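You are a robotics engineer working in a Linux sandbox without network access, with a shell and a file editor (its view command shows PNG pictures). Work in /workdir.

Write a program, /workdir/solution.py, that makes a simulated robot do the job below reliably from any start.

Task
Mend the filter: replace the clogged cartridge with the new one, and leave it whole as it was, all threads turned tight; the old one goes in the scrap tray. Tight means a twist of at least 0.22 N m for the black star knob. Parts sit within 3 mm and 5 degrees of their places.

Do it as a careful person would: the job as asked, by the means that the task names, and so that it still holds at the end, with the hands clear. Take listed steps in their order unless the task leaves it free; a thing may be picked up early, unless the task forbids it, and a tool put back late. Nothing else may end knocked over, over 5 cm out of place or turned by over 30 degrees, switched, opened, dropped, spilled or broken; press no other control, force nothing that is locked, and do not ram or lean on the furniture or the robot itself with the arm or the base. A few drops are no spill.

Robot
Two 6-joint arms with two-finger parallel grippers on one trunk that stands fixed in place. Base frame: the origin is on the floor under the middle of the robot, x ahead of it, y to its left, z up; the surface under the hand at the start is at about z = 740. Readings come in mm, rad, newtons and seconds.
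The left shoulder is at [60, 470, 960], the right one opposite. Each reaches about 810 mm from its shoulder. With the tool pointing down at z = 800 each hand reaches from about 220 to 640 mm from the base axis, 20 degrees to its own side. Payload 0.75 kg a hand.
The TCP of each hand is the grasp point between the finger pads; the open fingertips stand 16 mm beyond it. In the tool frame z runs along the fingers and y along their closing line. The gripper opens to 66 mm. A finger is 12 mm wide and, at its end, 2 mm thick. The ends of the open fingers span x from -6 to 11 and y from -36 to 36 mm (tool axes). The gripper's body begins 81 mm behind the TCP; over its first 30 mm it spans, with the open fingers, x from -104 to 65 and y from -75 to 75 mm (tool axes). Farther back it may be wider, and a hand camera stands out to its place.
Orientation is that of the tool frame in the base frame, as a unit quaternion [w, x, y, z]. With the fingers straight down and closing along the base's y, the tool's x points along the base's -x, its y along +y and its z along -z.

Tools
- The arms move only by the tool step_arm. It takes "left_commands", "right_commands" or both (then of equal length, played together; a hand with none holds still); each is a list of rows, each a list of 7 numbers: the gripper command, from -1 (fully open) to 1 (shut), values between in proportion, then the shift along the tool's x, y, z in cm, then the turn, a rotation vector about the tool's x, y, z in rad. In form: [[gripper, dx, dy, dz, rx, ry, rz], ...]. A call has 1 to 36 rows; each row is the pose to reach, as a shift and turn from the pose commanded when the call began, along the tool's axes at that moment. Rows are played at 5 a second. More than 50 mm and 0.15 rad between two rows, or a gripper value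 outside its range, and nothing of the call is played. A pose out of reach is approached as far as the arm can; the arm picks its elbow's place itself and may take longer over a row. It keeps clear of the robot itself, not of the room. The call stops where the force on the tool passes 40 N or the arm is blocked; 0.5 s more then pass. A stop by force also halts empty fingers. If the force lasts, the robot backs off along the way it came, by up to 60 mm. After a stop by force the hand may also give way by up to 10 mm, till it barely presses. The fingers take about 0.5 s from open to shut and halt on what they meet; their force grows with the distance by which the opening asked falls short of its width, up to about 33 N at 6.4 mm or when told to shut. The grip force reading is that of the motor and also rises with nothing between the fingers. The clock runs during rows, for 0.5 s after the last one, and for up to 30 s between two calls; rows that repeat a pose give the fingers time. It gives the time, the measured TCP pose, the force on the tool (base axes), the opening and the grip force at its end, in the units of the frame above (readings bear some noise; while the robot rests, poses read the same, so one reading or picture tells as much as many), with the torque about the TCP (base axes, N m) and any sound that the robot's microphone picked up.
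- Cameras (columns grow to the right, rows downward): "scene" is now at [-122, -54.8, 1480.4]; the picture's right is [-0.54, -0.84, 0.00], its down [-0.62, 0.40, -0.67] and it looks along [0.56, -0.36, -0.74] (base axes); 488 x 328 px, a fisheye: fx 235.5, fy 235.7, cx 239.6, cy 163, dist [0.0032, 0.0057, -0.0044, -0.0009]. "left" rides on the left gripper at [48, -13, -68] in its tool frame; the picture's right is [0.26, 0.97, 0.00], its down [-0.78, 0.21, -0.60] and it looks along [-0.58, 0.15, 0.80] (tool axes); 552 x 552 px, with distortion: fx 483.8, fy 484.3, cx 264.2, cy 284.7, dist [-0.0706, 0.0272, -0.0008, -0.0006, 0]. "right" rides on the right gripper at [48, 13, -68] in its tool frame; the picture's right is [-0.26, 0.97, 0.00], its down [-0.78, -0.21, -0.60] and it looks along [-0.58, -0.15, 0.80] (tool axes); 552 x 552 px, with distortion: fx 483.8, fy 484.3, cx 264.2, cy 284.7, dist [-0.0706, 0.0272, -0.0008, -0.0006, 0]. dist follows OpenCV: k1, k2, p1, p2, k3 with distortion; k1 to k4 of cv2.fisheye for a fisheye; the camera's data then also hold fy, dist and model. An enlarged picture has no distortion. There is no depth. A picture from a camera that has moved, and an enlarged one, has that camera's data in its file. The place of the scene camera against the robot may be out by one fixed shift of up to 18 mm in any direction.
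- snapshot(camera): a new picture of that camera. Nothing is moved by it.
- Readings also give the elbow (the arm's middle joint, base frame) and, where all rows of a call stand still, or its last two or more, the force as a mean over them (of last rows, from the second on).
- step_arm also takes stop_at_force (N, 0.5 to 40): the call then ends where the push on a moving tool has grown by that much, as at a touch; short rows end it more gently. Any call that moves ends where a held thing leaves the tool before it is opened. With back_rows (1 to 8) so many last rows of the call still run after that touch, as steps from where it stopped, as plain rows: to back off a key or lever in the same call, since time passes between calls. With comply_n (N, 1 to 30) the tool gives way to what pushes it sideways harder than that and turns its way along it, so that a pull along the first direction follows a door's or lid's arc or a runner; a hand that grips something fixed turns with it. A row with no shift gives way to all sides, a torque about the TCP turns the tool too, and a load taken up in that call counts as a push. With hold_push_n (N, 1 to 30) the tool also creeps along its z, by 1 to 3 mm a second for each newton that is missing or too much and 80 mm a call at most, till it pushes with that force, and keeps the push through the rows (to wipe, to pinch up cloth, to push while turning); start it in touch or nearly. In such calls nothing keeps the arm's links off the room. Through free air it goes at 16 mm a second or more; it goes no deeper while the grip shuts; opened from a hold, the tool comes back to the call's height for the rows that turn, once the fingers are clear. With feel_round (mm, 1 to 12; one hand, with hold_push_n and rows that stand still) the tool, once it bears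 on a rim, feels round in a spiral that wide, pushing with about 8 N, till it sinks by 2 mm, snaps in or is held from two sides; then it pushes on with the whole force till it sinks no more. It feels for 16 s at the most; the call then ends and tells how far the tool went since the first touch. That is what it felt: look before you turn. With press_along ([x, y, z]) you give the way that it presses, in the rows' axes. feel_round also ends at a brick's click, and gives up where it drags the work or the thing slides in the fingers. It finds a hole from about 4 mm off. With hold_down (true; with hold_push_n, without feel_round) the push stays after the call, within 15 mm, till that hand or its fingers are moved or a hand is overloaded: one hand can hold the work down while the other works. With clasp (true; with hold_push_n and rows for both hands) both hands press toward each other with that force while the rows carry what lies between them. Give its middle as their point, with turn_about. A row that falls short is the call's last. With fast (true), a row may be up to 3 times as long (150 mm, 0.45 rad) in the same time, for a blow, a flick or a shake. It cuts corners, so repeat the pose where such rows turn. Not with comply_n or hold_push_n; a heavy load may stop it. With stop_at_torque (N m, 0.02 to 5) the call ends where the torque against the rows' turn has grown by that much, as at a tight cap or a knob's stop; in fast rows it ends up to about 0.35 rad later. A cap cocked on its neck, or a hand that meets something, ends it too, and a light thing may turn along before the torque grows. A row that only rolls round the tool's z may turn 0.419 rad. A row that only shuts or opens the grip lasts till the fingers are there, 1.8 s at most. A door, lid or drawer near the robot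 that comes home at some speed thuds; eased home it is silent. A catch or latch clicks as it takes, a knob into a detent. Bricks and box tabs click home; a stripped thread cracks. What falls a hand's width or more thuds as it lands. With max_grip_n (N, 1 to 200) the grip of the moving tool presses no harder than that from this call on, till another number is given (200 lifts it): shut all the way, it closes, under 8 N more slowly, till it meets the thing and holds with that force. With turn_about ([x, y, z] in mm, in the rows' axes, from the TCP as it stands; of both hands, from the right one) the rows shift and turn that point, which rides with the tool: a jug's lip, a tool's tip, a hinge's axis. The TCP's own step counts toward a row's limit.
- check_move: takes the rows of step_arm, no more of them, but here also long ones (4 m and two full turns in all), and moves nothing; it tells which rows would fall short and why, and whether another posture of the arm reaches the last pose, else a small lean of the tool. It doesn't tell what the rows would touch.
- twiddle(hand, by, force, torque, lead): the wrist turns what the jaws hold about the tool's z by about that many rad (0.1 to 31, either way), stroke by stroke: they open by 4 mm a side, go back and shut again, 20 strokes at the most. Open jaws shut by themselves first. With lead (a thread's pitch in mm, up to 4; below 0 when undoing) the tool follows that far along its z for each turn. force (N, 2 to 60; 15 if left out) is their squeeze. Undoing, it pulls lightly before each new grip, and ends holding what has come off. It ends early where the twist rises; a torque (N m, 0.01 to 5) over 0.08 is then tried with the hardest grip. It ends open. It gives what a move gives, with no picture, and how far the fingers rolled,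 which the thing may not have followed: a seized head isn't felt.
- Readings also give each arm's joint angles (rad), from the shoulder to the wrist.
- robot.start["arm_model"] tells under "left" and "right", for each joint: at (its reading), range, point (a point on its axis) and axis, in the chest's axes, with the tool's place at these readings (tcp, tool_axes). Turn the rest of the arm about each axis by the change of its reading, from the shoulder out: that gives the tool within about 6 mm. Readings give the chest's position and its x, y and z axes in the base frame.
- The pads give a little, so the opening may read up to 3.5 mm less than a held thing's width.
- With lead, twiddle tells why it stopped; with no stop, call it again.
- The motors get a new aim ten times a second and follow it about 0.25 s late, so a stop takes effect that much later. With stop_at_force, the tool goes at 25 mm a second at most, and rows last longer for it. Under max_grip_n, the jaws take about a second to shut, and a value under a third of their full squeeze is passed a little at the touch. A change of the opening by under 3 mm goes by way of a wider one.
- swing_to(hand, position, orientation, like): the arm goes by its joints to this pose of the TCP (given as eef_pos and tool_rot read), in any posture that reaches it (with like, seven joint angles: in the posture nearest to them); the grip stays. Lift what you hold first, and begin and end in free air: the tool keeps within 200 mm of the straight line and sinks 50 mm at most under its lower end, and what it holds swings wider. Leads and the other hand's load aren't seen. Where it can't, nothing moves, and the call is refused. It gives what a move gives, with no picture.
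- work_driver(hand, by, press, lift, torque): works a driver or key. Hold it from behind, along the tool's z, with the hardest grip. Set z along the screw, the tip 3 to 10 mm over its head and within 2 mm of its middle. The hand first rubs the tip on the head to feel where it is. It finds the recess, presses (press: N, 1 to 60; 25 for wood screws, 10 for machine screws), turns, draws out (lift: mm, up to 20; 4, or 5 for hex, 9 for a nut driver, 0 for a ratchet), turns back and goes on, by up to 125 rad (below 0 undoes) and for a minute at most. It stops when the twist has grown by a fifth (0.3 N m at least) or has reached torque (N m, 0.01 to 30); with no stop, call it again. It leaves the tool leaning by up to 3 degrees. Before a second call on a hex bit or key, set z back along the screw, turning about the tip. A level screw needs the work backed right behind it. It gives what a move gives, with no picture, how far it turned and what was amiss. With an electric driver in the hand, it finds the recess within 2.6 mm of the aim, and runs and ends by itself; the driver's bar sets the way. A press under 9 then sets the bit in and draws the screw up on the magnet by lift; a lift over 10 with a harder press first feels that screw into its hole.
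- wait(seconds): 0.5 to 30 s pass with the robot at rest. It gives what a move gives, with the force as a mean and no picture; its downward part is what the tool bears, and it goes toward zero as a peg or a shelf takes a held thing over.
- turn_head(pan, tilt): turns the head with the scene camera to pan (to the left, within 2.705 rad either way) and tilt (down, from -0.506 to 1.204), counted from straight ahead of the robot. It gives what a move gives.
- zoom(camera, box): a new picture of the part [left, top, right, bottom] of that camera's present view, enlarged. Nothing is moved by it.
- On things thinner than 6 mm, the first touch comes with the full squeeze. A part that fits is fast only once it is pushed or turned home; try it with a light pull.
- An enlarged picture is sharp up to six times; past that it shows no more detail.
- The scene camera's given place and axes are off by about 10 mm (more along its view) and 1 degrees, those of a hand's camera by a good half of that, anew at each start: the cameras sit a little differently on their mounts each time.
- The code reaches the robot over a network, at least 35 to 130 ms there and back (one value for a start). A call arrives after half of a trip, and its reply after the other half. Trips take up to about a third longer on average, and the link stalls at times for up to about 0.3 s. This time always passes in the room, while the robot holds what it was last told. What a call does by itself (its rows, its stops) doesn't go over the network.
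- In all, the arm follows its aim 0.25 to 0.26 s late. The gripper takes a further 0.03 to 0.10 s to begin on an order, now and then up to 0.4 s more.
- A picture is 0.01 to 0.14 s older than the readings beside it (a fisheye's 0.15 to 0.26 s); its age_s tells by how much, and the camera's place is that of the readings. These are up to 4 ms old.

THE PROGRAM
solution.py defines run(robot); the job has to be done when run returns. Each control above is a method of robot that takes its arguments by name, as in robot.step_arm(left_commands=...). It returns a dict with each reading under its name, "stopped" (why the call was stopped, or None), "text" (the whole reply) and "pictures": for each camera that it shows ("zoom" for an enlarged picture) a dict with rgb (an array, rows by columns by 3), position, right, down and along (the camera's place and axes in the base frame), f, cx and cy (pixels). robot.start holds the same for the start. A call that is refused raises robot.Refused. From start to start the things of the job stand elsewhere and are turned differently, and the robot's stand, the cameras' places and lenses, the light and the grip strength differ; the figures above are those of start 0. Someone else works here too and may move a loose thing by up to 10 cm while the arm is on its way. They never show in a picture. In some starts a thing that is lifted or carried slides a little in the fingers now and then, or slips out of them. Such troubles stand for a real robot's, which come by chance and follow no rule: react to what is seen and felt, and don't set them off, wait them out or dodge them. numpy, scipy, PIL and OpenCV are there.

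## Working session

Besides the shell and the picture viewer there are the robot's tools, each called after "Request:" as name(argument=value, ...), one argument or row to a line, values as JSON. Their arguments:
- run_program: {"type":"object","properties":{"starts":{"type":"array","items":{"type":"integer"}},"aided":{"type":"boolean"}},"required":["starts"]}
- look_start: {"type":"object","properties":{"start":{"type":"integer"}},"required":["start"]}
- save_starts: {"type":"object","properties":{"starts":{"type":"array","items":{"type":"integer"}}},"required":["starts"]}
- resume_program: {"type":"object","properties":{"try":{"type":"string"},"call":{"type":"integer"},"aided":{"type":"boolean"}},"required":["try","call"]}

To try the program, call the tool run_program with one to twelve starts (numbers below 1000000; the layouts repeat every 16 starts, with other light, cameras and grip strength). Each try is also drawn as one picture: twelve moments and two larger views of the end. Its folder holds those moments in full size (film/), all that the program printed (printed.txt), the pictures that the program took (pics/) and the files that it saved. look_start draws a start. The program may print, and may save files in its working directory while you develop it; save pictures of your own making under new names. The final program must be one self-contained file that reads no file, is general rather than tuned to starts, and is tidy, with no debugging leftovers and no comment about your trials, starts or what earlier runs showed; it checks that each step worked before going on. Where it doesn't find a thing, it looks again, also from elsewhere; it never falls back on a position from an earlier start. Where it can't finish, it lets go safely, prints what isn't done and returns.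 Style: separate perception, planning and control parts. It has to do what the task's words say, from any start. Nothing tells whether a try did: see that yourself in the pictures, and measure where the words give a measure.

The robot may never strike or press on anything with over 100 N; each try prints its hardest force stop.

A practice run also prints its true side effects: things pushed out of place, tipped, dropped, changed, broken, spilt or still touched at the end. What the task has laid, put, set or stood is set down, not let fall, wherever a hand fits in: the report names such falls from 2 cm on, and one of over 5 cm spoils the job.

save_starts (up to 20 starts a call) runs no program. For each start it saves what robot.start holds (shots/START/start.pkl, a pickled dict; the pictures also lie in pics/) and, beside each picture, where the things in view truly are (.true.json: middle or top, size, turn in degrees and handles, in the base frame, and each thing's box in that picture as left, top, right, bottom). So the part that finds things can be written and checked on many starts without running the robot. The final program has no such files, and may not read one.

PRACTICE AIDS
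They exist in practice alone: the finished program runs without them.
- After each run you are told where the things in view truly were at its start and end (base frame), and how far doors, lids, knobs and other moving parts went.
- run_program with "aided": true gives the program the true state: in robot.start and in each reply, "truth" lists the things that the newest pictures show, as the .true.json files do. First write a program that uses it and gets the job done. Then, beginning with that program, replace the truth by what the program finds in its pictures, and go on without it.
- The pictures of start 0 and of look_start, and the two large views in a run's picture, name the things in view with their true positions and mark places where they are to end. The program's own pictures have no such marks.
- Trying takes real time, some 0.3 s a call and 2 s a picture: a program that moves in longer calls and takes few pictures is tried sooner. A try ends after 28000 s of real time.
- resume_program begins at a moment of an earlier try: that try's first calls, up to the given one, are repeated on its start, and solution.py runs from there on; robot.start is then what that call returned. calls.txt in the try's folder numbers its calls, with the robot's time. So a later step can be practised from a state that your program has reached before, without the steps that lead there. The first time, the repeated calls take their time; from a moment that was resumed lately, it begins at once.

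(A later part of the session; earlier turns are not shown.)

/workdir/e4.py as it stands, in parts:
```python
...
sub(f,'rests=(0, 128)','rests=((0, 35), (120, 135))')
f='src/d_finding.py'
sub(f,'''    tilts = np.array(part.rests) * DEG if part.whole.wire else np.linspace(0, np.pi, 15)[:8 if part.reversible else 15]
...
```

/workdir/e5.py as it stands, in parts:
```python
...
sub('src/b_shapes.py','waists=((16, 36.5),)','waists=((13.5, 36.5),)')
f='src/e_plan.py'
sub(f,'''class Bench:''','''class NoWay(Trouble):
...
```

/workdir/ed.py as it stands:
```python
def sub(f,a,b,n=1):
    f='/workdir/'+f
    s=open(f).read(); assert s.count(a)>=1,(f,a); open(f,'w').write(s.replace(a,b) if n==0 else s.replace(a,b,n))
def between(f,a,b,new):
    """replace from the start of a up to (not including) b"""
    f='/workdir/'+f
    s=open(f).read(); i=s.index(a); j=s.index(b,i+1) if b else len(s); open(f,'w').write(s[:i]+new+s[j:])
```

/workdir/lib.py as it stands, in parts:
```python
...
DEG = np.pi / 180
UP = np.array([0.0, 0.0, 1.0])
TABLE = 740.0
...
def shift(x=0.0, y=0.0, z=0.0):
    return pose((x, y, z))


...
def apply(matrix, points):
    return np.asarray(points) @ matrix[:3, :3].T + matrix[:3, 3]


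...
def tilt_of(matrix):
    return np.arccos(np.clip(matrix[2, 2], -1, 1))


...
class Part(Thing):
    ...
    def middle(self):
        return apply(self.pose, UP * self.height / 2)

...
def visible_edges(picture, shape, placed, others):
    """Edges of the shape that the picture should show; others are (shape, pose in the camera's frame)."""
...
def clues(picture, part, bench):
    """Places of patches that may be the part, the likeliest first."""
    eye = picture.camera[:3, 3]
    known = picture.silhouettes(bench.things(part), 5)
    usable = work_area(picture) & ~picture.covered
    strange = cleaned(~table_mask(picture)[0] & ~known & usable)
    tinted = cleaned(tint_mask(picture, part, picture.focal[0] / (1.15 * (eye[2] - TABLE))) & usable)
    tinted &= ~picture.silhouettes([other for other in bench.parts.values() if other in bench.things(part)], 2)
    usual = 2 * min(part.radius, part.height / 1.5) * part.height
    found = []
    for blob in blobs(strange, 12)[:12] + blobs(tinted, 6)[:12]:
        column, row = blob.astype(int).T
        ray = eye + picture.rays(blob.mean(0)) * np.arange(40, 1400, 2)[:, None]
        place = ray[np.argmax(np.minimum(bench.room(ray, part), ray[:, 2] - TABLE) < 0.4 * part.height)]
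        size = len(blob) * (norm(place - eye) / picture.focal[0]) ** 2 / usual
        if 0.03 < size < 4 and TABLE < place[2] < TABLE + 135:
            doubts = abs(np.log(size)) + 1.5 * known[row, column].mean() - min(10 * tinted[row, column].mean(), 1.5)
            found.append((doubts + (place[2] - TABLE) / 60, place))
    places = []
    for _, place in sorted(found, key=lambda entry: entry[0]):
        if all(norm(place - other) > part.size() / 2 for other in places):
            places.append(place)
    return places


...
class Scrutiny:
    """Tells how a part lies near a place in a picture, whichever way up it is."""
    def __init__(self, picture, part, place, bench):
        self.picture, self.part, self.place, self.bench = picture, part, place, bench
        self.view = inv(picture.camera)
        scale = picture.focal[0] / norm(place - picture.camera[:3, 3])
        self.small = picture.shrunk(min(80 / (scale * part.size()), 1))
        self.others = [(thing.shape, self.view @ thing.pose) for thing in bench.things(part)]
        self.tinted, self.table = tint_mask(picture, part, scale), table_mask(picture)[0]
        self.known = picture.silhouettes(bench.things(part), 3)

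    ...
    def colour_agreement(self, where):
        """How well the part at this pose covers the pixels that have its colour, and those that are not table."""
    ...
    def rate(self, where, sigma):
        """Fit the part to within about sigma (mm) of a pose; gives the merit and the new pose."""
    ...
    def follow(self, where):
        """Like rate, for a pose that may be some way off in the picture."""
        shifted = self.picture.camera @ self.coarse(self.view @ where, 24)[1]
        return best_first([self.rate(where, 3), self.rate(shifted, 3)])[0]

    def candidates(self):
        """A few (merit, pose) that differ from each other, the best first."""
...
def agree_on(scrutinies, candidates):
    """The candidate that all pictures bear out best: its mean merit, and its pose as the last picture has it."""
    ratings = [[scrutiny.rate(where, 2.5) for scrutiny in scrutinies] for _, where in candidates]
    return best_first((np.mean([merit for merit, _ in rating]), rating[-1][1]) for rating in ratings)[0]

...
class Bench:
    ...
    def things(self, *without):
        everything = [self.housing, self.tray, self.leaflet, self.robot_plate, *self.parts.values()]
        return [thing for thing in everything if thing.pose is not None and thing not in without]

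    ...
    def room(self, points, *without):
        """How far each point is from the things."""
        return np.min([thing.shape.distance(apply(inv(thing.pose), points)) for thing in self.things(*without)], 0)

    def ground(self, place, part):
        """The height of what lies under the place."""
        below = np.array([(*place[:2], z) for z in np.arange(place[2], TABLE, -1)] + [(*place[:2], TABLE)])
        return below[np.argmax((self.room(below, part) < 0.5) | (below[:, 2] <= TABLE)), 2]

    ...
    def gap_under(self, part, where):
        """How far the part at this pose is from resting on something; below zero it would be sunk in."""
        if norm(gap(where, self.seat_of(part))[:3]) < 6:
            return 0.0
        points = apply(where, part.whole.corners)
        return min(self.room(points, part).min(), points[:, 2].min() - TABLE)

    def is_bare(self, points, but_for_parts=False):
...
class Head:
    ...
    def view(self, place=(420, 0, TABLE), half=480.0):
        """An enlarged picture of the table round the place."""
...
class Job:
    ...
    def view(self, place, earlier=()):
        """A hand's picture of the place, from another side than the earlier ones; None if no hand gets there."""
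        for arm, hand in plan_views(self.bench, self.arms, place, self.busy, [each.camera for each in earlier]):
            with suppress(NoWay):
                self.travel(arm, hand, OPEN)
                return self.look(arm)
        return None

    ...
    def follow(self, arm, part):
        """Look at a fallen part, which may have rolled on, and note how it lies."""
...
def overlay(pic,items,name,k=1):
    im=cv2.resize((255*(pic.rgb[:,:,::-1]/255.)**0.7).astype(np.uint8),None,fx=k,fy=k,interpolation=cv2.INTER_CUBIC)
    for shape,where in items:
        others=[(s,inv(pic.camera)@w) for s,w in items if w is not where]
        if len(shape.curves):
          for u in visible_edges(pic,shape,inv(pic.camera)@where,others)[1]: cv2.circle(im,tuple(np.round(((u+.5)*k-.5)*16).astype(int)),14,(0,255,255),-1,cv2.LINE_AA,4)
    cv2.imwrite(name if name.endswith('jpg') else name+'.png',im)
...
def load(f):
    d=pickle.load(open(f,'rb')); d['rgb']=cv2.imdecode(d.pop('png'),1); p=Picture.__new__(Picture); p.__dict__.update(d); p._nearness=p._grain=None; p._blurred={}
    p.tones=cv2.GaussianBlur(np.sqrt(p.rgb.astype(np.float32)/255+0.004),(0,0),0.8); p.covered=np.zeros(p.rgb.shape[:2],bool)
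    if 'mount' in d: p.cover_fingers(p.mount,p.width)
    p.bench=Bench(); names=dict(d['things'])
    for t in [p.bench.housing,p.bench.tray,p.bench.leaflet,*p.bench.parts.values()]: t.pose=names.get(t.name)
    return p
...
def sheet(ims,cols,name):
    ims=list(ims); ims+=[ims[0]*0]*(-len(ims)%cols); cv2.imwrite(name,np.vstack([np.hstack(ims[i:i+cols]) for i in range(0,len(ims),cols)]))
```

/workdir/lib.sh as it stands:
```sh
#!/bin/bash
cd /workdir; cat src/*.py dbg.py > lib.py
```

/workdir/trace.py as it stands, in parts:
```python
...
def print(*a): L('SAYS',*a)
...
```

```bash
cd /workdir; grep -l "held thing left" runs/*/log.txt | while read f; do grep -B3 "held thing left" $f | grep -v " loc " | cut -c1-130 | sed "s|^|$(echo $f | cut -d/ -f2) |"; echo; done | head -150; grep -h "slipped" runs/044*/printed.txt
```

```text
023_start13  130  546   grasped 37.1
023_start13  131  548    push -1.0 miss [0.3 1.1 2.6] F [ 0.1 -0.9 -0.2] err [0.2 0.6 0.7] tilt 0
023_start13  132  550   set down right cost 4.3 pitch 30 facing 68 -> [ 380. -200.  740.] 38
023_start13  133  555    STOP stopped in row 14 (right hand): the held thing left the tool; the commanded pose is now the measured one

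023_start4  214  666 SAYS Looking again: the scrap tray is not where it was.
023_start4  216  670   found scrap tray 0.00/0/0 [539.2 177.3 740. ] 
023_start4  216  670   set down left cost 1.8 pitch 41 facing -0 -> [539.2 177.3 744. ] -30
023_start4  217  674    STOP stopped in row 17 (left hand): the held thing left the tool; the commanded pose is now the measured one

027_start15  197  544    spot pressure plate 0.88/26/0 0.72/76/0 [ 300.5 -280.7    0.4] hand [-0.2 -0.3 45.2] err [-4.4 -0.3  0.4] tilt 0
027_start15  200  549    spot pressure plate 0.00/0/0 0.82/61/0 [ 300.4 -280.6    0.2] hand [ 0.5 -0.1  0.5] err [-4.4 -0.2  0.2] tilt 0
027_start15  201  550   grasped 14.5
027_start15  203  556    STOP stopped in row 16 (right hand): the held thing left the tool; the commanded pose is now the measured one

027_start8   86  224   grasped 36.2
027_start8   87  226    push -1.0 miss [ 0.7 -0.6 -0.1] F [ 2.9 -2.4 -0.6] err [1.7 2.4 1.9] tilt 1
027_start8   88  229   set down left cost 2.1 pitch 0 facing -90 -> [320. 240. 740.] -45
027_start8   89  231    STOP stopped in row 8 (left hand): the held thing left the tool; the commanded pose is now the measured one

028_start9  226  597    spot pressure plate 0.76/75/0 [ 280.7 -319.9    0.2] hand [-1.2  0.5 46.2] err [-2.6  0.   0.2] tilt 0
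028_start9  229  601    spot pressure plate 0.00/0/0 0.80/60/0 [ 280.9 -319.7    0.2] hand [-0.4 -0.1  1.4] err [-2.4  0.1  0.2] tilt 0
028_start9  232  606   grasped 14.6
028_start9  234  611    STOP stopped in row 13 (right hand): the held thing left the tool; the commanded pose is now the measured one

037_start9  206  570    follow tilt 87 err [-0.8 -2.   0.8] tilt 90
037_start9  208  572    follow tilt 87 err [-1.1 -2.3  0.8] tilt 90
037_start9  213  581   grasped 35.8 err [-1.1 -4.3 -0.2] tilt 91
037_start9  215  590    STOP stopped in row 24 (right hand): the held thing left the tool; the commanded pose is now the measured one
037_start9 --
037_start9  267  732    spot pressure plate 0.76/75/0 [ 280.9 -319.9    0.4] hand [ 0.7  0.  45.6] err [-2.4  0.   0.4] tilt 0
037_start9  270  737    spot pressure plate 0.00/0/0 0.77/62/0 [ 280.5 -319.7    0.2] hand [1.4 0.2 1.1] err [-2.8  0.2  0.2] tilt 0
037_start9  272  740   grasped 14.6 err [-3.8  0.2  0.2] tilt 0
037_start9  274  744    STOP stopped in row 11 (right hand): the held thing left the tool; the commanded pose is now the measured one
037_start9 --
037_start9  401 1043    follow tilt 89 err [-0.6 -2.3  0.3] tilt 90
037_start9  403 1046    follow tilt 89 err [-1.1 -2.1  0. ] tilt 90
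037_start9  407 1053   grasped 37.4 err [-1.1 -1.1 -1. ] tilt 90
037_start9  408 1056    STOP stopped in row 12 (right hand): the held thing left the tool; the commanded pose is now the measured one

042_start4  368  957    spot right knob 1.00/32/1 1.00/36/0 [ 439.7 -260.1    0.4] hand [-0.1 -1.8 45.7] err [ 2.  -0.9 -0.1] tilt 0
042_start4  371  962    spot right knob 1.00/10/1 0.72/36/0 [ 439.9 -259.9    0. ] hand [ 1.8 -0.1  2.1] err [ 2.2 -0.8 -0.5] tilt 0
042_start4  373  965   grasped 36.4 err [ 2.2  0.2 -0.5] tilt 0
042_start4  375  969    STOP stopped in row 10 (right hand): the held thing left the tool; the commanded pose is now the measured one

047_start32  134  534    spot hood 0.89/92/0 [370.4 -78.6  70. ] hand [ 0.3 -1.4 -1.7] err [ 0.1 -0.   0. ] tilt 0
047_start32  138  541   grasped 23.0 err [ 0.1 -0.   0. ] tilt 0
047_start32  139  543   set down right cost 2.7 pitch 0 facing 7 -> [ 380. -420.  740.] 7
047_start32  140  546    STOP stopped in row 10 (right hand): the held thing left the tool; the commanded pose is now the measured one

047_start34  434 1143    spot right knob 1.00/36/0 [ 281.3 -138.5   -0.3] hand [ 0.7 -0.1  0.7] err [-0.7 -0.  -0.8] tilt 0
047_start34  435 1145   grasped 37.1 err [-1.7 -1.  -0.8] tilt 1
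047_start34  437 1149    STOP stopped in row 9 (right hand): the held thing left the tool; the commanded pose is now the measured one

047_start35  419 1154    spot right knob 0.00/0/0 1.00/36/0 [ 380.  -179.9   -0.3] hand [-1.5 -1.1 -2.4] err [-2.7  0.1 -0.8] tilt 0
047_start35  424 1161    spot right knob 0.00/0/0 1.00/36/0 [ 379.7 -180.    -0.2] hand [-1.1 -0.1 -1. ] err [-3.   0.1 -0.7] tilt 0
047_start35  427 1166   grasped 37.2 err [-3.   1.1 -0.7] tilt 0
047_start35  429 1171    STOP stopped in row 12 (right hand): the held thing left the tool; the commanded pose is now the measured one

048_start32  157  582    spot spring 0.75/80/3 [370.3 -77.8 105.7] hand [-0.5 -1.6 -1.8] err [-0.3  0.9  0.7] tilt 0
048_start32  159  585   grasped 21.1 err [ 0.7 -0.1  0.7] tilt 0
048_start32  160  587   set down right cost 4.7 pitch 0 facing 52 -> [260. -80. 740.] 82
048_start32  161  591    STOP stopped in row 14 (right hand): the held thing left the tool; the commanded pose is now the measured one
048_start32 --
048_start32  449 1238    spot spring 0.00/0/0 0.79/80/3 [ 523.  -435.7    1.5] hand [ 0.3 -0.9 41.7] err [0.4 0.1 1.5] tilt 0
048_start32  452 1242    spot spring 0.00/0/0 0.84/80/7 [ 523.9 -435.5    0.5] hand [ 1.1 -0.1  1.4] err [1.4 0.2 0.5] tilt 0
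048_start32  454 1245   grasped 21.1 err [ 1.4  0.2 -0.5] tilt 0
048_start32  456 1249    STOP stopped in row 9 (right hand): the held thing left the tool; the commanded pose is now the measured one

048_start47   62  208   grasped 36.8 err [-0.3  0.1  0.4] tilt 0
048_start47   63  210    push -1.0 miss [ 0.1 -0.4 -0.9] F [ 2.3 -4.  -0.5] err [-0.6  0.7  0.5] tilt 0
048_start47   64  212   set down left cost 2.8 pitch -0 facing -90 -> [280. 180. 740.] -68
048_start47   65  216    STOP stopped in row 12 (left hand): the held thing left the tool; the commanded pose is now the measured one

Looking again: the hood slipped out of the fingers.
Looking again: the right knob slipped out of the fingers.
Looking again: the pressure plate slipped out of the fingers.
```

```bash
cd /workdir; export OMP_NUM_THREADS=1 OPENBLAS_NUM_THREADS=1; ls runs/048_start42/p02[7-9]*.pkl runs/048_start44/p027*.pkl runs/048_start39/p02[78]*.pkl runs/048_start35/p0[23][90]*.pkl| xargs -n1 basename | tr '\n' ' '
cat > t23.py <<'E'
from lib import *
import sys
ims=[]
for a in sys.argv[2:]:
    s,n=a.split(':'); p=load('runs/%s/p%04d.pkl'%(s if '_' in s else '048_start'+s,int(n)))
    im=(255*(p.rgb[:,:,::-1]/255.)**0.7).astype(np.uint8); im=cv2.resize(im,(480,480)); cv2.putText(im,a,(5,20),0,.7,(0,0,255),2); ims.append(im)
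sheet(ims,4,sys.argv[1])
E
```

```text
p0201.pkl p0209.pkl p0295.pkl p0297.pkl p0299.pkl p0301.pkl p0303.pkl p0305.pkl p0307.pkl p0309.pkl p0390.pkl p0392.pkl p0394.pkl p0397.pkl p0278.pkl p0280.pkl p0282.pkl p0284.pkl p0286.pkl p0288.pkl p0272.pkl p0274.pkl p0276.pkl p0278.pkl p0280.pkl p0282.pkl p0284.pkl p0286.pkl p0288.pkl p0290.pkl p0292.pkl p0294.pkl p0296.pkl p0298.pkl p0273.pkl p0275.pkl p0277.pkl p0279.pkl 
```

```bash
cd /workdir; export OMP_NUM_THREADS=1 OPENBLAS_NUM_THREADS=1; python t23.py tmp/a.jpg 42:272 42:274 42:276 42:278 44:273 44:275 44:277 44:279 39:278 39:280 39:282 47:244 2>&1 | tail -3; ls runs/048_start47/p024*
```

```text
runs/048_start47/p0244.pkl
runs/048_start47/p0246.pkl
runs/048_start47/p0248.pkl
```

View /workdir/tmp/a.jpg

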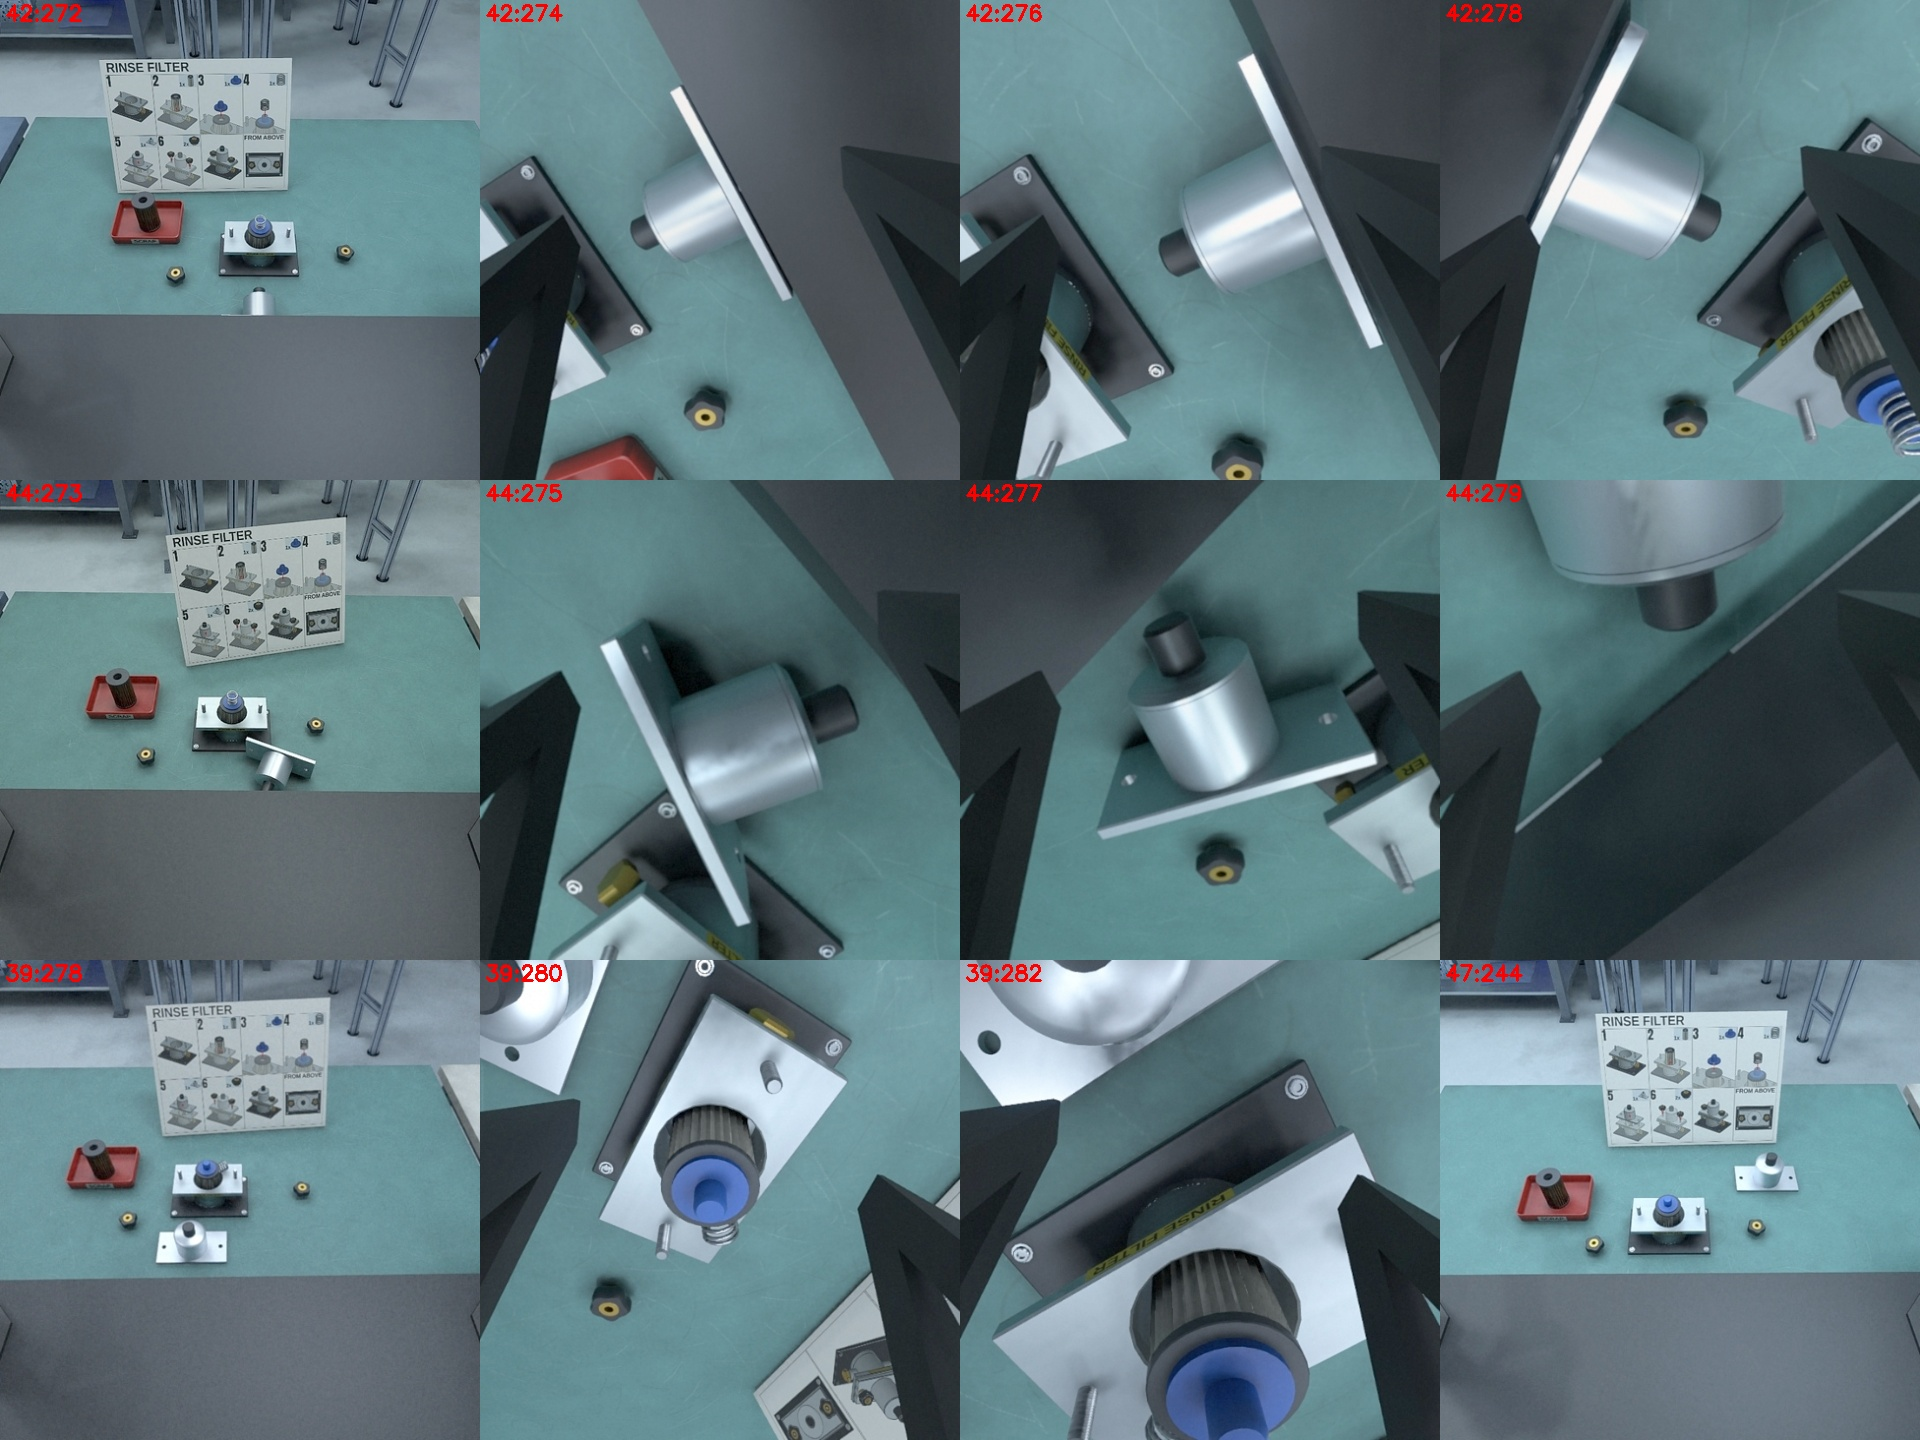

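```bash
cd /workdir; export OMP_NUM_THREADS=1 OPENBLAS_NUM_THREADS=1
python - <<'E'
from ed import *
sub('src/e_plan.py','''        return below[np.argmax((self.room(below, part) < 0.5) | (below[:, 2] <= TABLE)), 2]''','''        return below[np.argmax(self.headroom(below, part) < 0.5), 2]''')
sub('src/e_plan.py','''    def ground(self, place, part):''','''    def headroom(self, points, part):
        """How far each point is from the table and the things that the part can lie on."""
        return np.minimum(self.room(points, part, self.robot_plate), points[..., 2] - TABLE)

    def ground(self, place, part):''')
sub('src/e_plan.py','''        points = apply(where, part.whole.corners)
        return min(self.room(points, part).min(), points[:, 2].min() - TABLE)
''','''        return self.headroom(apply(where, part.whole.corners), part).min()
''')
sub('src/d_finding.py','''np.argmax(np.minimum(bench.room(ray, part), ray[:, 2] - TABLE) < 0.4 * part.height)]''','''np.argmax(bench.headroom(ray, part) < 0.4 * part.height)]''')
E
./lib.sh
cat > t24.py <<'E'
from lib import *
def P(s,n): return load('runs/048_start%d/p%04d.pkl'%(s,n))
def show(c,part): return [(round(float(m),2),apply(w,UP*part.height/2).round().tolist(),round(tilt_of(w)/DEG)) for m,w in c]
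for s,n0,ns in ((42,272,(274,276,278)),(35,295,(297,299))):
    p=P(s,n0); b=p.bench; h=b.parts['hood']; cl=clues(p,h,b); print(s,cl)
    for n in ns:
        p=P(s,n); b=p.bench; h=b.parts['hood']
        print(n,clues(p,h,b)[:2],show(Scrutiny(p,h,cl[0],b).candidates(),h))
p=P(44,279); b=p.bench; h=b.parts['hood']; sc=Scrutiny(p,h,h.middle(),b)
print('44',show([sc.rate(h.pose,3),sc.follow(h.pose)],h),sc.colour_agreement(h.pose),len(visible_edges(p,h.whole,sc.view@h.pose,sc.others)[0]), [round(sc.colour_agreement(shift(*d)@h.pose),2) for d in ((10,0),(0,10),(-10,0),(0,-10),(25,0),(0,25))])
for s in (32,34,42,44):
  for n in (13,15,23,25):
    try: p=P(s,n)
    except Exception: continue
    b=p.bench; h=b.parts['hood']
    if 'mount' in p.__dict__: print('seat true',s,n,show([Scrutiny(p,h,h.middle(),b).rate(h.pose,2.5)],h))
E
time python t24.py
```

```text
42 [array([240.5, -33.2, 774. ])]
274 [array([232. , -31.8, 773.2])] [(0.53, [239.0, -30.0, 795.0], 117), (0.49, [239.0, -41.0, 796.0], 117), (0.44, [240.0, -53.0, 793.0], 117), (0.42, [251.0, -48.0, 772.0], 117)]
276 [array([241.5, -30.5, 773.4])] [(0.46, [243.0, -32.0, 794.0], 115), (0.34, [251.0, -45.0, 775.0], 115), (0.32, [216.0, -33.0, 773.0], 95), (0.3, [238.0, -52.0, 789.0], 116)]
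278 [array([245.6, -37.6, 773. ])] [(0.32, [361.0, -29.0, 850.0], 4), (0.29, [219.0, -8.0, 806.0], 88), (0.21, [219.0, -19.0, 806.0], 88), (0.21, [217.0, -34.0, 769.0], 92)]
35 [array([248.9,  61.3, 773.8])]
297 [array([237. ,  64. , 772.9])] [(0.44, [237.0, 45.0, 794.0], 79), (0.4, [233.0, 63.0, 824.0], 79), (0.39, [230.0, 67.0, 787.0], 94), (0.36, [235.0, 62.0, 771.0], 88)]
299 [array([239.2,  52.4, 773.8]), array([219.8, 173.8, 772.6])] [(0.44, [236.0, 63.0, 792.0], 125), (0.3, [241.0, 67.0, 788.0], 82), (0.29, [226.0, 74.0, 776.0], 127), (0.25, [256.0, 80.0, 803.0], 92)]
44 [(0.16, [249.0, -57.0, 771.0], 95), (0.16, [249.0, -57.0, 771.0], 95)] 0.758934433918019 19 [np.float64(0.62), np.float64(0.69), np.float64(0.78), np.float64(0.73), np.float64(0.51), np.float64(0.77)]
seat true 32 13 [(0.33, [370.0, -78.0, 853.0], 0)]
seat true 32 15 [(0.72, [370.0, -76.0, 854.0], 1)]
seat true 32 23 [(0.88, [371.0, -79.0, 853.0], 0)]
seat true 32 25 [(0.75, [371.0, -79.0, 853.0], 0)]
seat true 34 13 [(0.36, [316.0, 18.0, 850.0], 1)]
seat true 34 15 [(0.66, [314.0, 23.0, 853.0], 1)]
seat true 34 23 [(0.81, [315.0, 22.0, 852.0], 0)]
seat true 34 25 [(0.6, [314.0, 21.0, 853.0], 1)]
seat true 42 13 [(0.48, [360.0, -33.0, 854.0], 0)]
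seat true 42 15 [(0.76, [360.0, -32.0, 854.0], 0)]
seat true 42 23 [(0.85, [361.0, -35.0, 853.0], 0)]
seat true 42 25 [(0.71, [361.0, -36.0, 853.0], 0)]
seat true 44 13 [(0.33, [373.0, 22.0, 853.0], 5)]
seat true 44 15 [(0.8, [375.0, 25.0, 853.0], 0)]
seat true 44 23 [(0.8, [375.0, 25.0, 853.0], 0)]
seat true 44 25 [(0.58, [375.0, 23.0, 853.0], 1)]
real	0m24.444s
user	0m24.229s
sys	0m0.142s
```

```bash
cd /workdir; export OMP_NUM_THREADS=1 OPENBLAS_NUM_THREADS=1
python - <<'E'
from ed import *
sub('src/d_finding.py','''for thing in bench.things(part)]
        self.tinted''','''for thing in bench.things(part, bench.robot_plate)]
        self.tinted''')
E
./lib.sh
cat > t24.py <<'E'
from lib import *
def P(s,n): return load('runs/048_start%d/p%04d.pkl'%(s,n))
def show(c,part): return [(round(float(m),2),apply(w,UP*part.height/2).round().tolist(),round(tilt_of(w)/DEG)) for m,w in c]
ims=[]
for s,n0,ns in ((42,272,(274,276,278)),(35,295,(297,299))):
    p=P(s,n0); b=p.bench; h=b.parts['hood']; cl=clues(p,h,b); print(s,cl)
    S=[];C=[]
    for n in ns:
        p=P(s,n); b=p.bench; h=b.parts['hood']; S.append(Scrutiny(p,h,cl[0],b)); c=S[-1].candidates(); C+=c
        print(n,show(c,h))
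        for m,w in c[:2]:
            overlay(p,[(h.whole,w)],'tmp/o.jpg'); ims.append(cv2.resize(cv2.imread('tmp/o.jpg'),(460,460)))
    print('agree',show([agree_on(S[-2:],C)],h))
sheet(ims,4,'tmp/a.jpg')
E
time python t24.py
```

```text
42 [array([240.5, -33.2, 774. ])]
274 [(0.51, [237.0, -31.0, 798.0], 117), (0.44, [240.0, -42.0, 793.0], 117), (0.41, [239.0, -53.0, 796.0], 117), (0.4, [250.0, -49.0, 774.0], 117)]
276 [(0.56, [217.0, -33.0, 772.0], 95), (0.43, [243.0, -32.0, 794.0], 115), (0.38, [218.0, -50.0, 807.0], 93), (0.34, [251.0, -45.0, 775.0], 115)]
278 [(0.4, [219.0, -5.0, 811.0], 88), (0.36, [212.0, -29.0, 780.0], 90), (0.32, [361.0, -29.0, 850.0], 4), (0.27, [213.0, -11.0, 802.0], 90)]
agree [(0.41, [220.0, -35.0, 768.0], 90)]
35 [array([248.9,  61.3, 773.8])]
297 [(0.54, [232.0, 66.0, 794.0], 80), (0.52, [231.0, 70.0, 802.0], 81), (0.41, [232.0, 63.0, 826.0], 79), (0.37, [232.0, 88.0, 814.0], 80)]
299 [(0.55, [234.0, 63.0, 789.0], 125), (0.25, [256.0, 80.0, 803.0], 92), (0.25, [241.0, 67.0, 787.0], 83), (0.23, [227.0, 49.0, 785.0], 122)]
agree [(0.32, [235.0, 66.0, 791.0], 83)]
real	0m24.490s
user	0m24.379s
sys	0m0.084s
```

View /workdir/tmp/a.jpg

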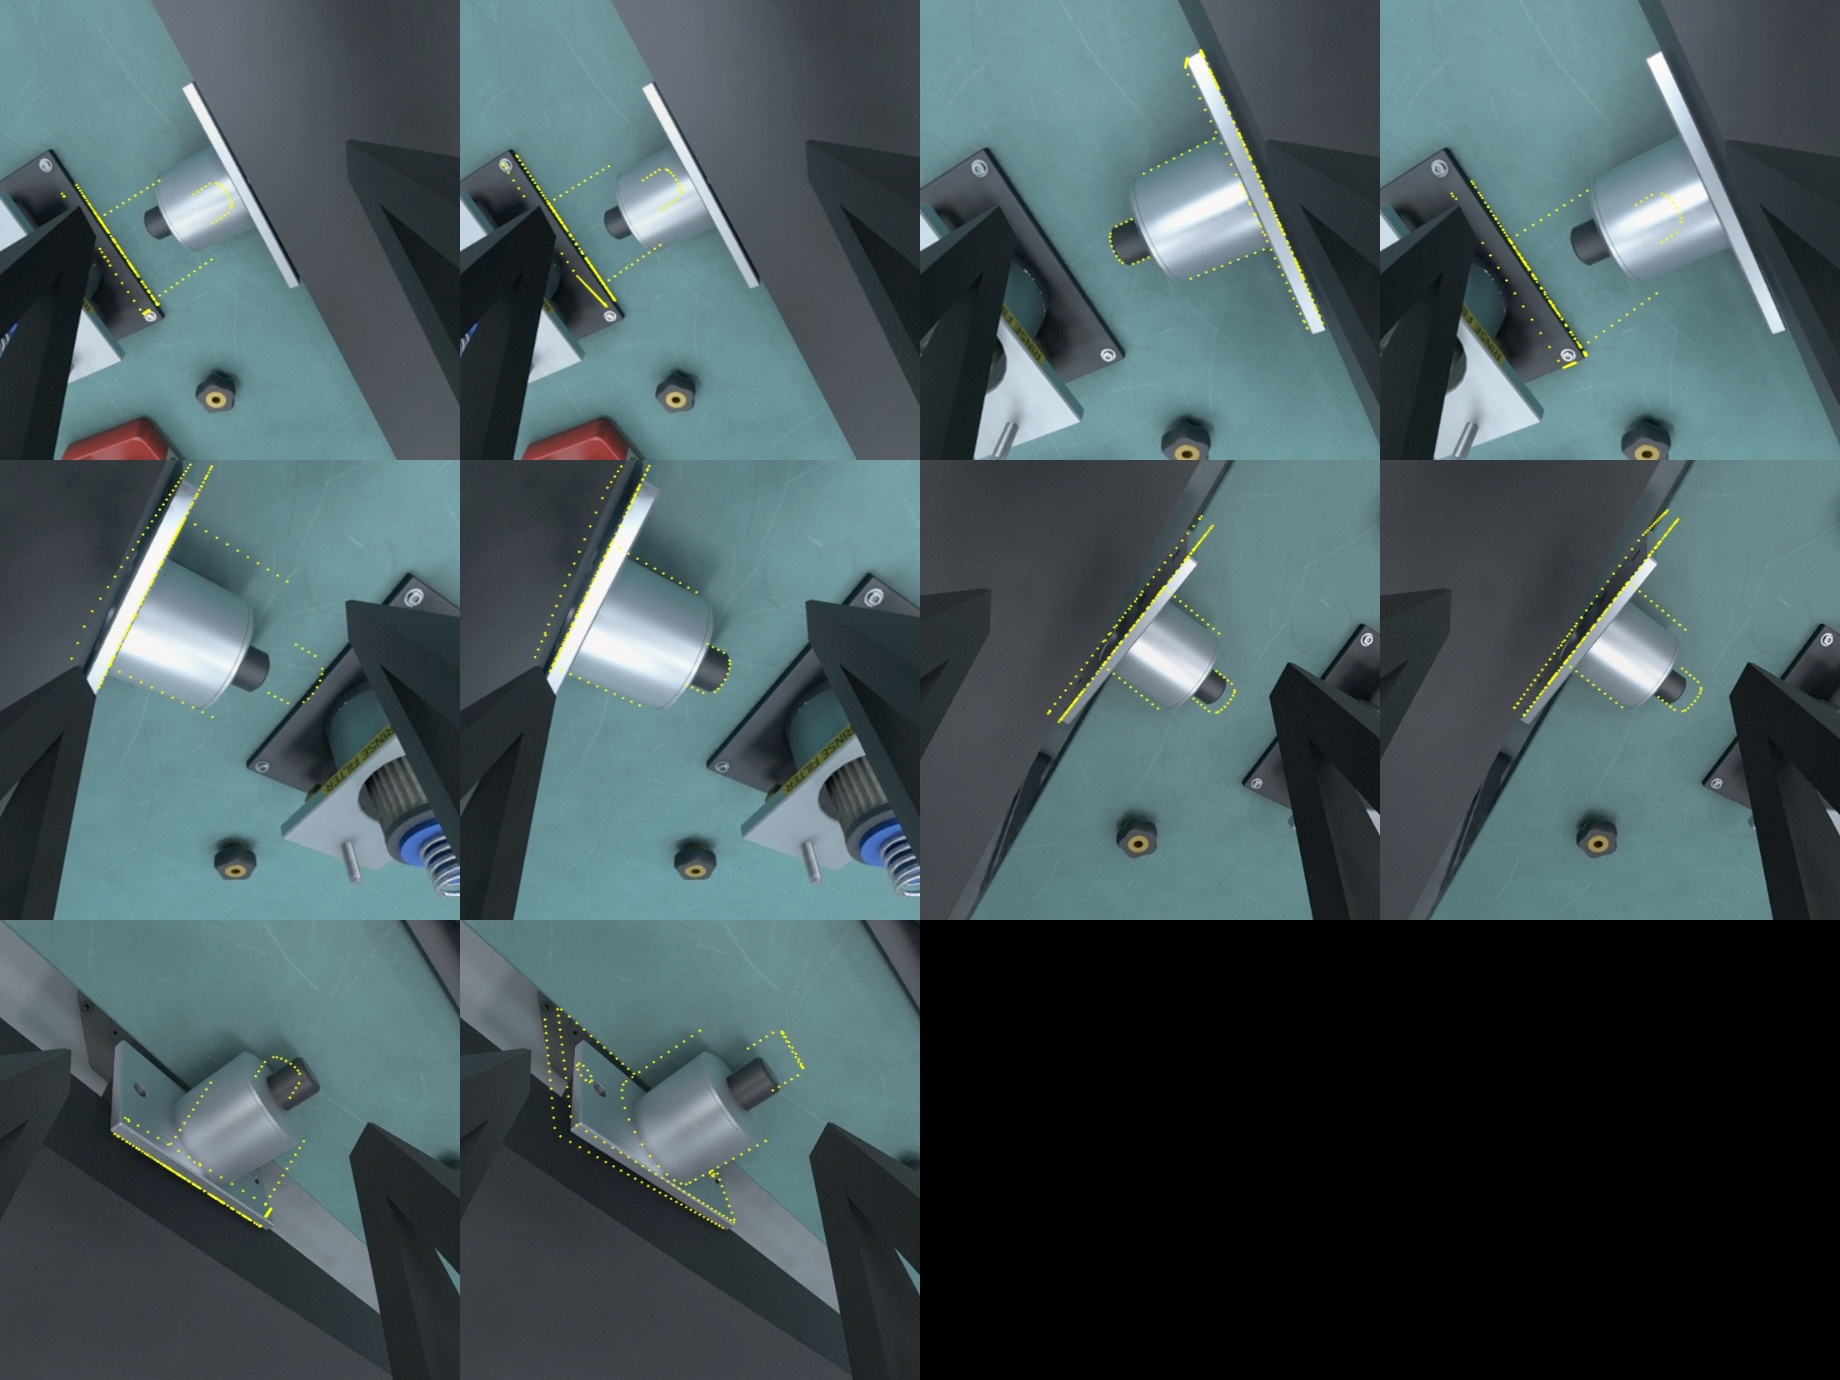

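```bash
cd /workdir; sed -n 98,296p src/c_vision.py
```

```text
    def seek_edges(self, pixels, normals, reach, rising=False):
        """Offset along each normal to the likeliest edge, and whether there is one."""
        steps = np.arange(-reach - 1, reach + 1.01, 0.5)
        spots = pixels[:, None] + normals[:, None] * steps[:, None]
        along = (normals[:, ::-1] * [-1, 1])[:, None]
        profile = sum(self.sample(spots + along * aside) for aside in (-1.5, 0, 1.5)) / 3
        slope = profile[:, 2:] - profile[:, :-2]
        strength = norm(slope, axis=2)
        if rising:
            strength *= slope.sum(2) > 0
        before, here, after = strength[:, :-2], strength[:, 1:-1], strength[:, 2:]
        steps = steps[2:-2]
        merit = np.minimum(here, 0.06) ** 0.7 * (1 + here) * np.exp(-(steps / reach) ** 2)
        merit *= (here >= before) & (here > after)
        best = np.arange(len(pixels)), merit.argmax(1)
        bend = np.minimum(before[best] - 2 * here[best] + after[best], -1e-9)
        offsets = steps[best[1]] + 0.25 * np.clip((before[best] - after[best]) / bend, -1, 1)
        return offsets, (merit[best] > 0) & (here[best] > 0.012)

    def seek_wire(self, pixels, normals, reach, width):
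        """Offset along each normal to the middle of a bright line that wide, and whether there is one."""
        steps = np.arange(-reach, reach + 0.01, 0.25)
        spots = pixels[:, None] + normals[:, None] * steps[:, None]
        strength = self.ridge(spots, normals[:, None], width)
        best = (strength * np.exp(-0.5 * (steps / reach) ** 2)).argmax(1)
        return steps[best], strength[np.arange(len(pixels)), best] > 0.02

    def ridge(self, pixels, normals, width):
        """How much brighter the picture is at the pixels than on both sides of a line that wide."""
        blur = max(round(width / 2.5) / 2, 0.5)
        if blur not in self._blurred:
            self._blurred[blur] = cv2.GaussianBlur(self.tones.mean(2), (0, 0), blur)
        left, middle, right = (self.sample(pixels + side * width * normals, self._blurred[blur])
                               for side in (-0.6, 0, 0.6))
        return middle - 0.7 * np.maximum(left, right) - 0.3 * np.minimum(left, right)

    def nearness(self):
        """For twelve directions, how near each pixel is to an edge; clutter counts for less."""
        if self._nearness is None:
            dx, dy = (cv2.Sobel(self.tones, cv2.CV_32F, *order) * 500 for order in ((1, 0), (0, 1)))
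            channel = (dx ** 2 + dy ** 2).argmax(2)[..., None]
            dx, dy = (np.take_along_axis(d, channel, 2)[..., 0] for d in (dx, dy))
            edges = cv2.Canny(dx.astype(np.int16), dy.astype(np.int16), 35, 60, L2gradient=True) > 0
            edges &= ~self.covered
            direction = np.arctan2(dy, dx)
            maps = []
            for angle in np.arange(12) * np.pi / 12:
                apart = ~(edges & (np.abs(np.cos(direction - angle)) > 0.97))
                distance = np.minimum(cv2.distanceTransform(apart.astype(np.uint8), cv2.DIST_L2, 3), 30)
                near = np.exp(-distance ** 2 / 18)
                maps.append(np.pad(near - 0.6 * cv2.blur(near, (41, 41)), 1))
            self._nearness = np.array(maps)
        return self._nearness

    def match(self, pixels, normals, shifts):
        """How well the outline lies on edges at each of the shifts."""
        direction = np.round(np.arctan2(normals[:, 1], normals[:, 0]) * 12 / np.pi).astype(int) % 12
        spots = np.clip(np.round(pixels + shifts[:, None]).astype(int) + 1, 0, self.size + 1)
        return self.nearness()[direction, spots[..., 1], spots[..., 0]].mean(1)

    def stripes(self, pixels, normals, shifts):
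        """How well the outline runs along stripes at each of the shifts."""
        if self._grain is None:
            dx, dy = (cv2.Sobel(self.tones.mean(2), cv2.CV_32F, *order) for order in ((1, 0), (0, 1)))
            grain = cv2.GaussianBlur(np.dstack([dx * dx - dy * dy, 2 * dx * dy, dx * dx + dy * dy]), (0, 0), 2.0)
            self._grain = grain[..., :2] / (grain[..., 2:] + 0.006) * ~self.covered[..., None]
        doubled = np.c_[normals[:, 0] ** 2 - normals[:, 1] ** 2, 2 * normals.prod(1)]
        return (self.sample(pixels + shifts[:, None], self._grain) * doubled).sum(2).mean(1)


class Fit:
    """A shape's pose in the camera's frame, with what speaks for it."""

    def __init__(self, placed, share=0.0, count=0, information=None, surprise=0.0):
        self.placed = placed
        self.share = share
        self.count = count
        self.information = np.zeros((6, 6)) if information is None else information
        self.surprise = surprise

    def merit(self):
        return self.share * min(self.count / 30, 1) - 0.004 * self.surprise


def visible_edges(picture, shape, placed, others):
    """Edges of the shape that the picture should show; others are (shape, pose in the camera's frame)."""
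    eye = inv(placed)[:3, 3]
    curves = shape.outline(eye)
    pixels, normals = picture.trace(curves, placed)
    seen = picture.shows(pixels) & ~shape.hides(curves[:, :3], eye)
    for other, where in others:
        seen &= ~other.hides(apply(inv(where) @ placed, curves[:, :3]), inv(where)[:3, 3], slack=-0.8)
    return curves[seen], pixels[seen], normals[seen]


def pixel_rates(picture, curves, placed):
    """Change of each pixel with each part of a twist of the shape: (points, 2, 6)."""
    pixels = picture.project(apply(placed, curves[:, :3]))
    return np.stack([(picture.project(apply(placed @ twist(step), curves[:, :3])) - pixels) / step.sum()
                     for step in np.diag([0.01] * 3 + [1e-4] * 3)], axis=2)


def wire_width(picture, shape, placed):
    return shape.wire * picture.focal[0] / apply(placed, shape.curves[:, :3].mean(0))[2]


def refine(picture, shape, placed, expected, doubt, others=(), reaches=(8, 6, 4, 3, 2)):
    """Draw the shape onto the nearest edges; doubt is the covariance of its expected pose."""
    prior = inv(doubt)
    fit = Fit(placed)
    for reach in reaches:
        curves, pixels, normals = visible_edges(picture, shape, placed, others)
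        if len(curves) < 8:
            return Fit(placed)
        if shape.wire:
            offsets, found = picture.seek_wire(pixels, normals, reach, wire_width(picture, shape, placed))
        else:
            offsets, found = picture.seek_edges(pixels, normals, reach)
        rates = np.einsum("nij,ni->nj", pixel_rates(picture, curves, placed), normals)
        away = untwist(inv(expected) @ placed)
        step = np.zeros(6)
        for scale in np.maximum([reach / 2, reach / 4, 0, 0], 0.6):
            weights = found / (1 + ((offsets - rates @ step) / scale) ** 2)
            information = rates.T @ (weights[:, None] * rates)
            step = np.linalg.solve(information + prior, rates.T @ (weights * offsets) - prior @ away)
        placed = placed @ twist(step)
        share = np.mean(found & (np.abs(offsets - rates @ step) < 0.9 + 0.3 * shape.wire))
        fit = Fit(placed, share, len(curves), information, (away + step) @ prior @ (away + step))
    return fit


def search(picture, shape, expected, doubt, others=(), tries=4):
    """Find the shape within about three sigmas of its expected pose."""
    curves, pixels, normals = visible_edges(picture, shape, expected, others)
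    if len(curves) < 8:
        return Fit(expected)
    # The twists that shift the outline in the picture are tried on a grid, the others at random.
    rates = pixel_rates(picture, curves, expected)
    mean_rate = rates.mean(0)
    wander = mean_rate @ doubt @ mean_rate.T + 1e-3 * np.eye(2)
    gain = doubt @ mean_rate.T @ inv(wander)
    rest = doubt - gain @ mean_rate @ doubt
    half = np.minimum(3.3 * np.sqrt(np.diag(wander)), 180) // 3 * 3
    shifts = np.mgrid[-half[0]:half[0] + 1:3, -half[1]:half[1] + 1:3].reshape(2, -1).T
    unlikely = 0.004 * np.einsum("ni,ij,nj->n", shifts, inv(wander), shifts)
    blur = np.sqrt(np.einsum("nij,jk,nik->n", rates, rest, rates).mean())
    draws = np.random.default_rng(0).multivariate_normal(np.zeros(6), rest, int(min(blur ** 2 / 2, 40)),
                                                         check_valid="ignore")
    candidates = []
    for draw in [np.zeros(6), *draws]:
        pixels, normals = picture.trace(curves[::1 + len(curves) // 200], expected @ twist(draw))
        if shape.wire:
            ridge = picture.ridge(pixels + shifts[:, None], normals, wire_width(picture, shape, expected))
            scores = np.clip(ridge / 0.15, -1, 1).mean(1)
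        else:
            scores = picture.match(pixels, normals, shifts)
        best = (scores - unlikely).argmax()
        candidates.append((scores[best] - unlikely[best], draw + gain @ shifts[best]))
    candidates.sort(key=lambda candidate: -candidate[0])
    starts = [expected] + [expected @ twist(step) for _, step in candidates[:tries]]
    return max((refine(picture, shape, start, expected, doubt, others) for start in starts), key=Fit.merit)


def find_mount(views, nominal):
    """The hand camera's pose in the tool frame, from (picture, opening) views of the dark fingers."""
    grid = np.mgrid[-13:13.1:1, -13:13.1:1, -24:24.1:3].reshape(3, -1).T
    contrast = np.zeros(len(grid))
    for picture, width in views:
        curves = finger_outline(width)[::3]
        _, normals = picture.trace(curves, inv(nominal))
        pixels = picture.project(apply(inv(nominal), curves[:, :3]) - grid[:, None])
        rise = (picture.sample(pixels - 4 * normals) - picture.sample(pixels + 4 * normals)).mean(2)
        contrast += np.clip(rise, -0.12, 0.12).mean(1)
    expected = inv(nominal)
    placed = inv(nominal @ pose(grid[contrast.argmax()]))
    prior = inv(adjoint(nominal) @ spread(4, 4, 8, 0.4, 0.4, 0.4) @ adjoint(nominal).T)
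    share = 0.0
    for reach in (12, 8, 5, 3, 2):
        rates, offsets = [], []
        total = 0
        for picture, width in views:
            curves = finger_outline(width)
            pixels, normals = picture.trace(curves, placed)
            offset, found = picture.seek_edges(pixels, -normals, reach, rising=True)
            shown = picture.shows(pixels)
            rates.append(np.einsum("nij,ni->nj", pixel_rates(picture, curves, placed), -normals)[found & shown])
            offsets.append(offset[found & shown])
            total += shown.sum()
        rates, offsets = np.vstack(rates), np.concatenate(offsets)
        away = untwist(inv(expected) @ placed)
        step = np.zeros(6)
        for scale in np.maximum([reach / 2, reach / 4, 0, 0], 0.5):
            weights = 4 / (1 + ((offsets - rates @ step) / scale) ** 2)
            step = np.linalg.solve(rates.T @ (weights[:, None] * rates) + prior,
                                   rates.T @ (weights * offsets) - prior @ away)
        placed = placed @ twist(step)
        share = np.sum(np.abs(offsets - rates @ step) < 1) / total
    return inv(placed), share
```

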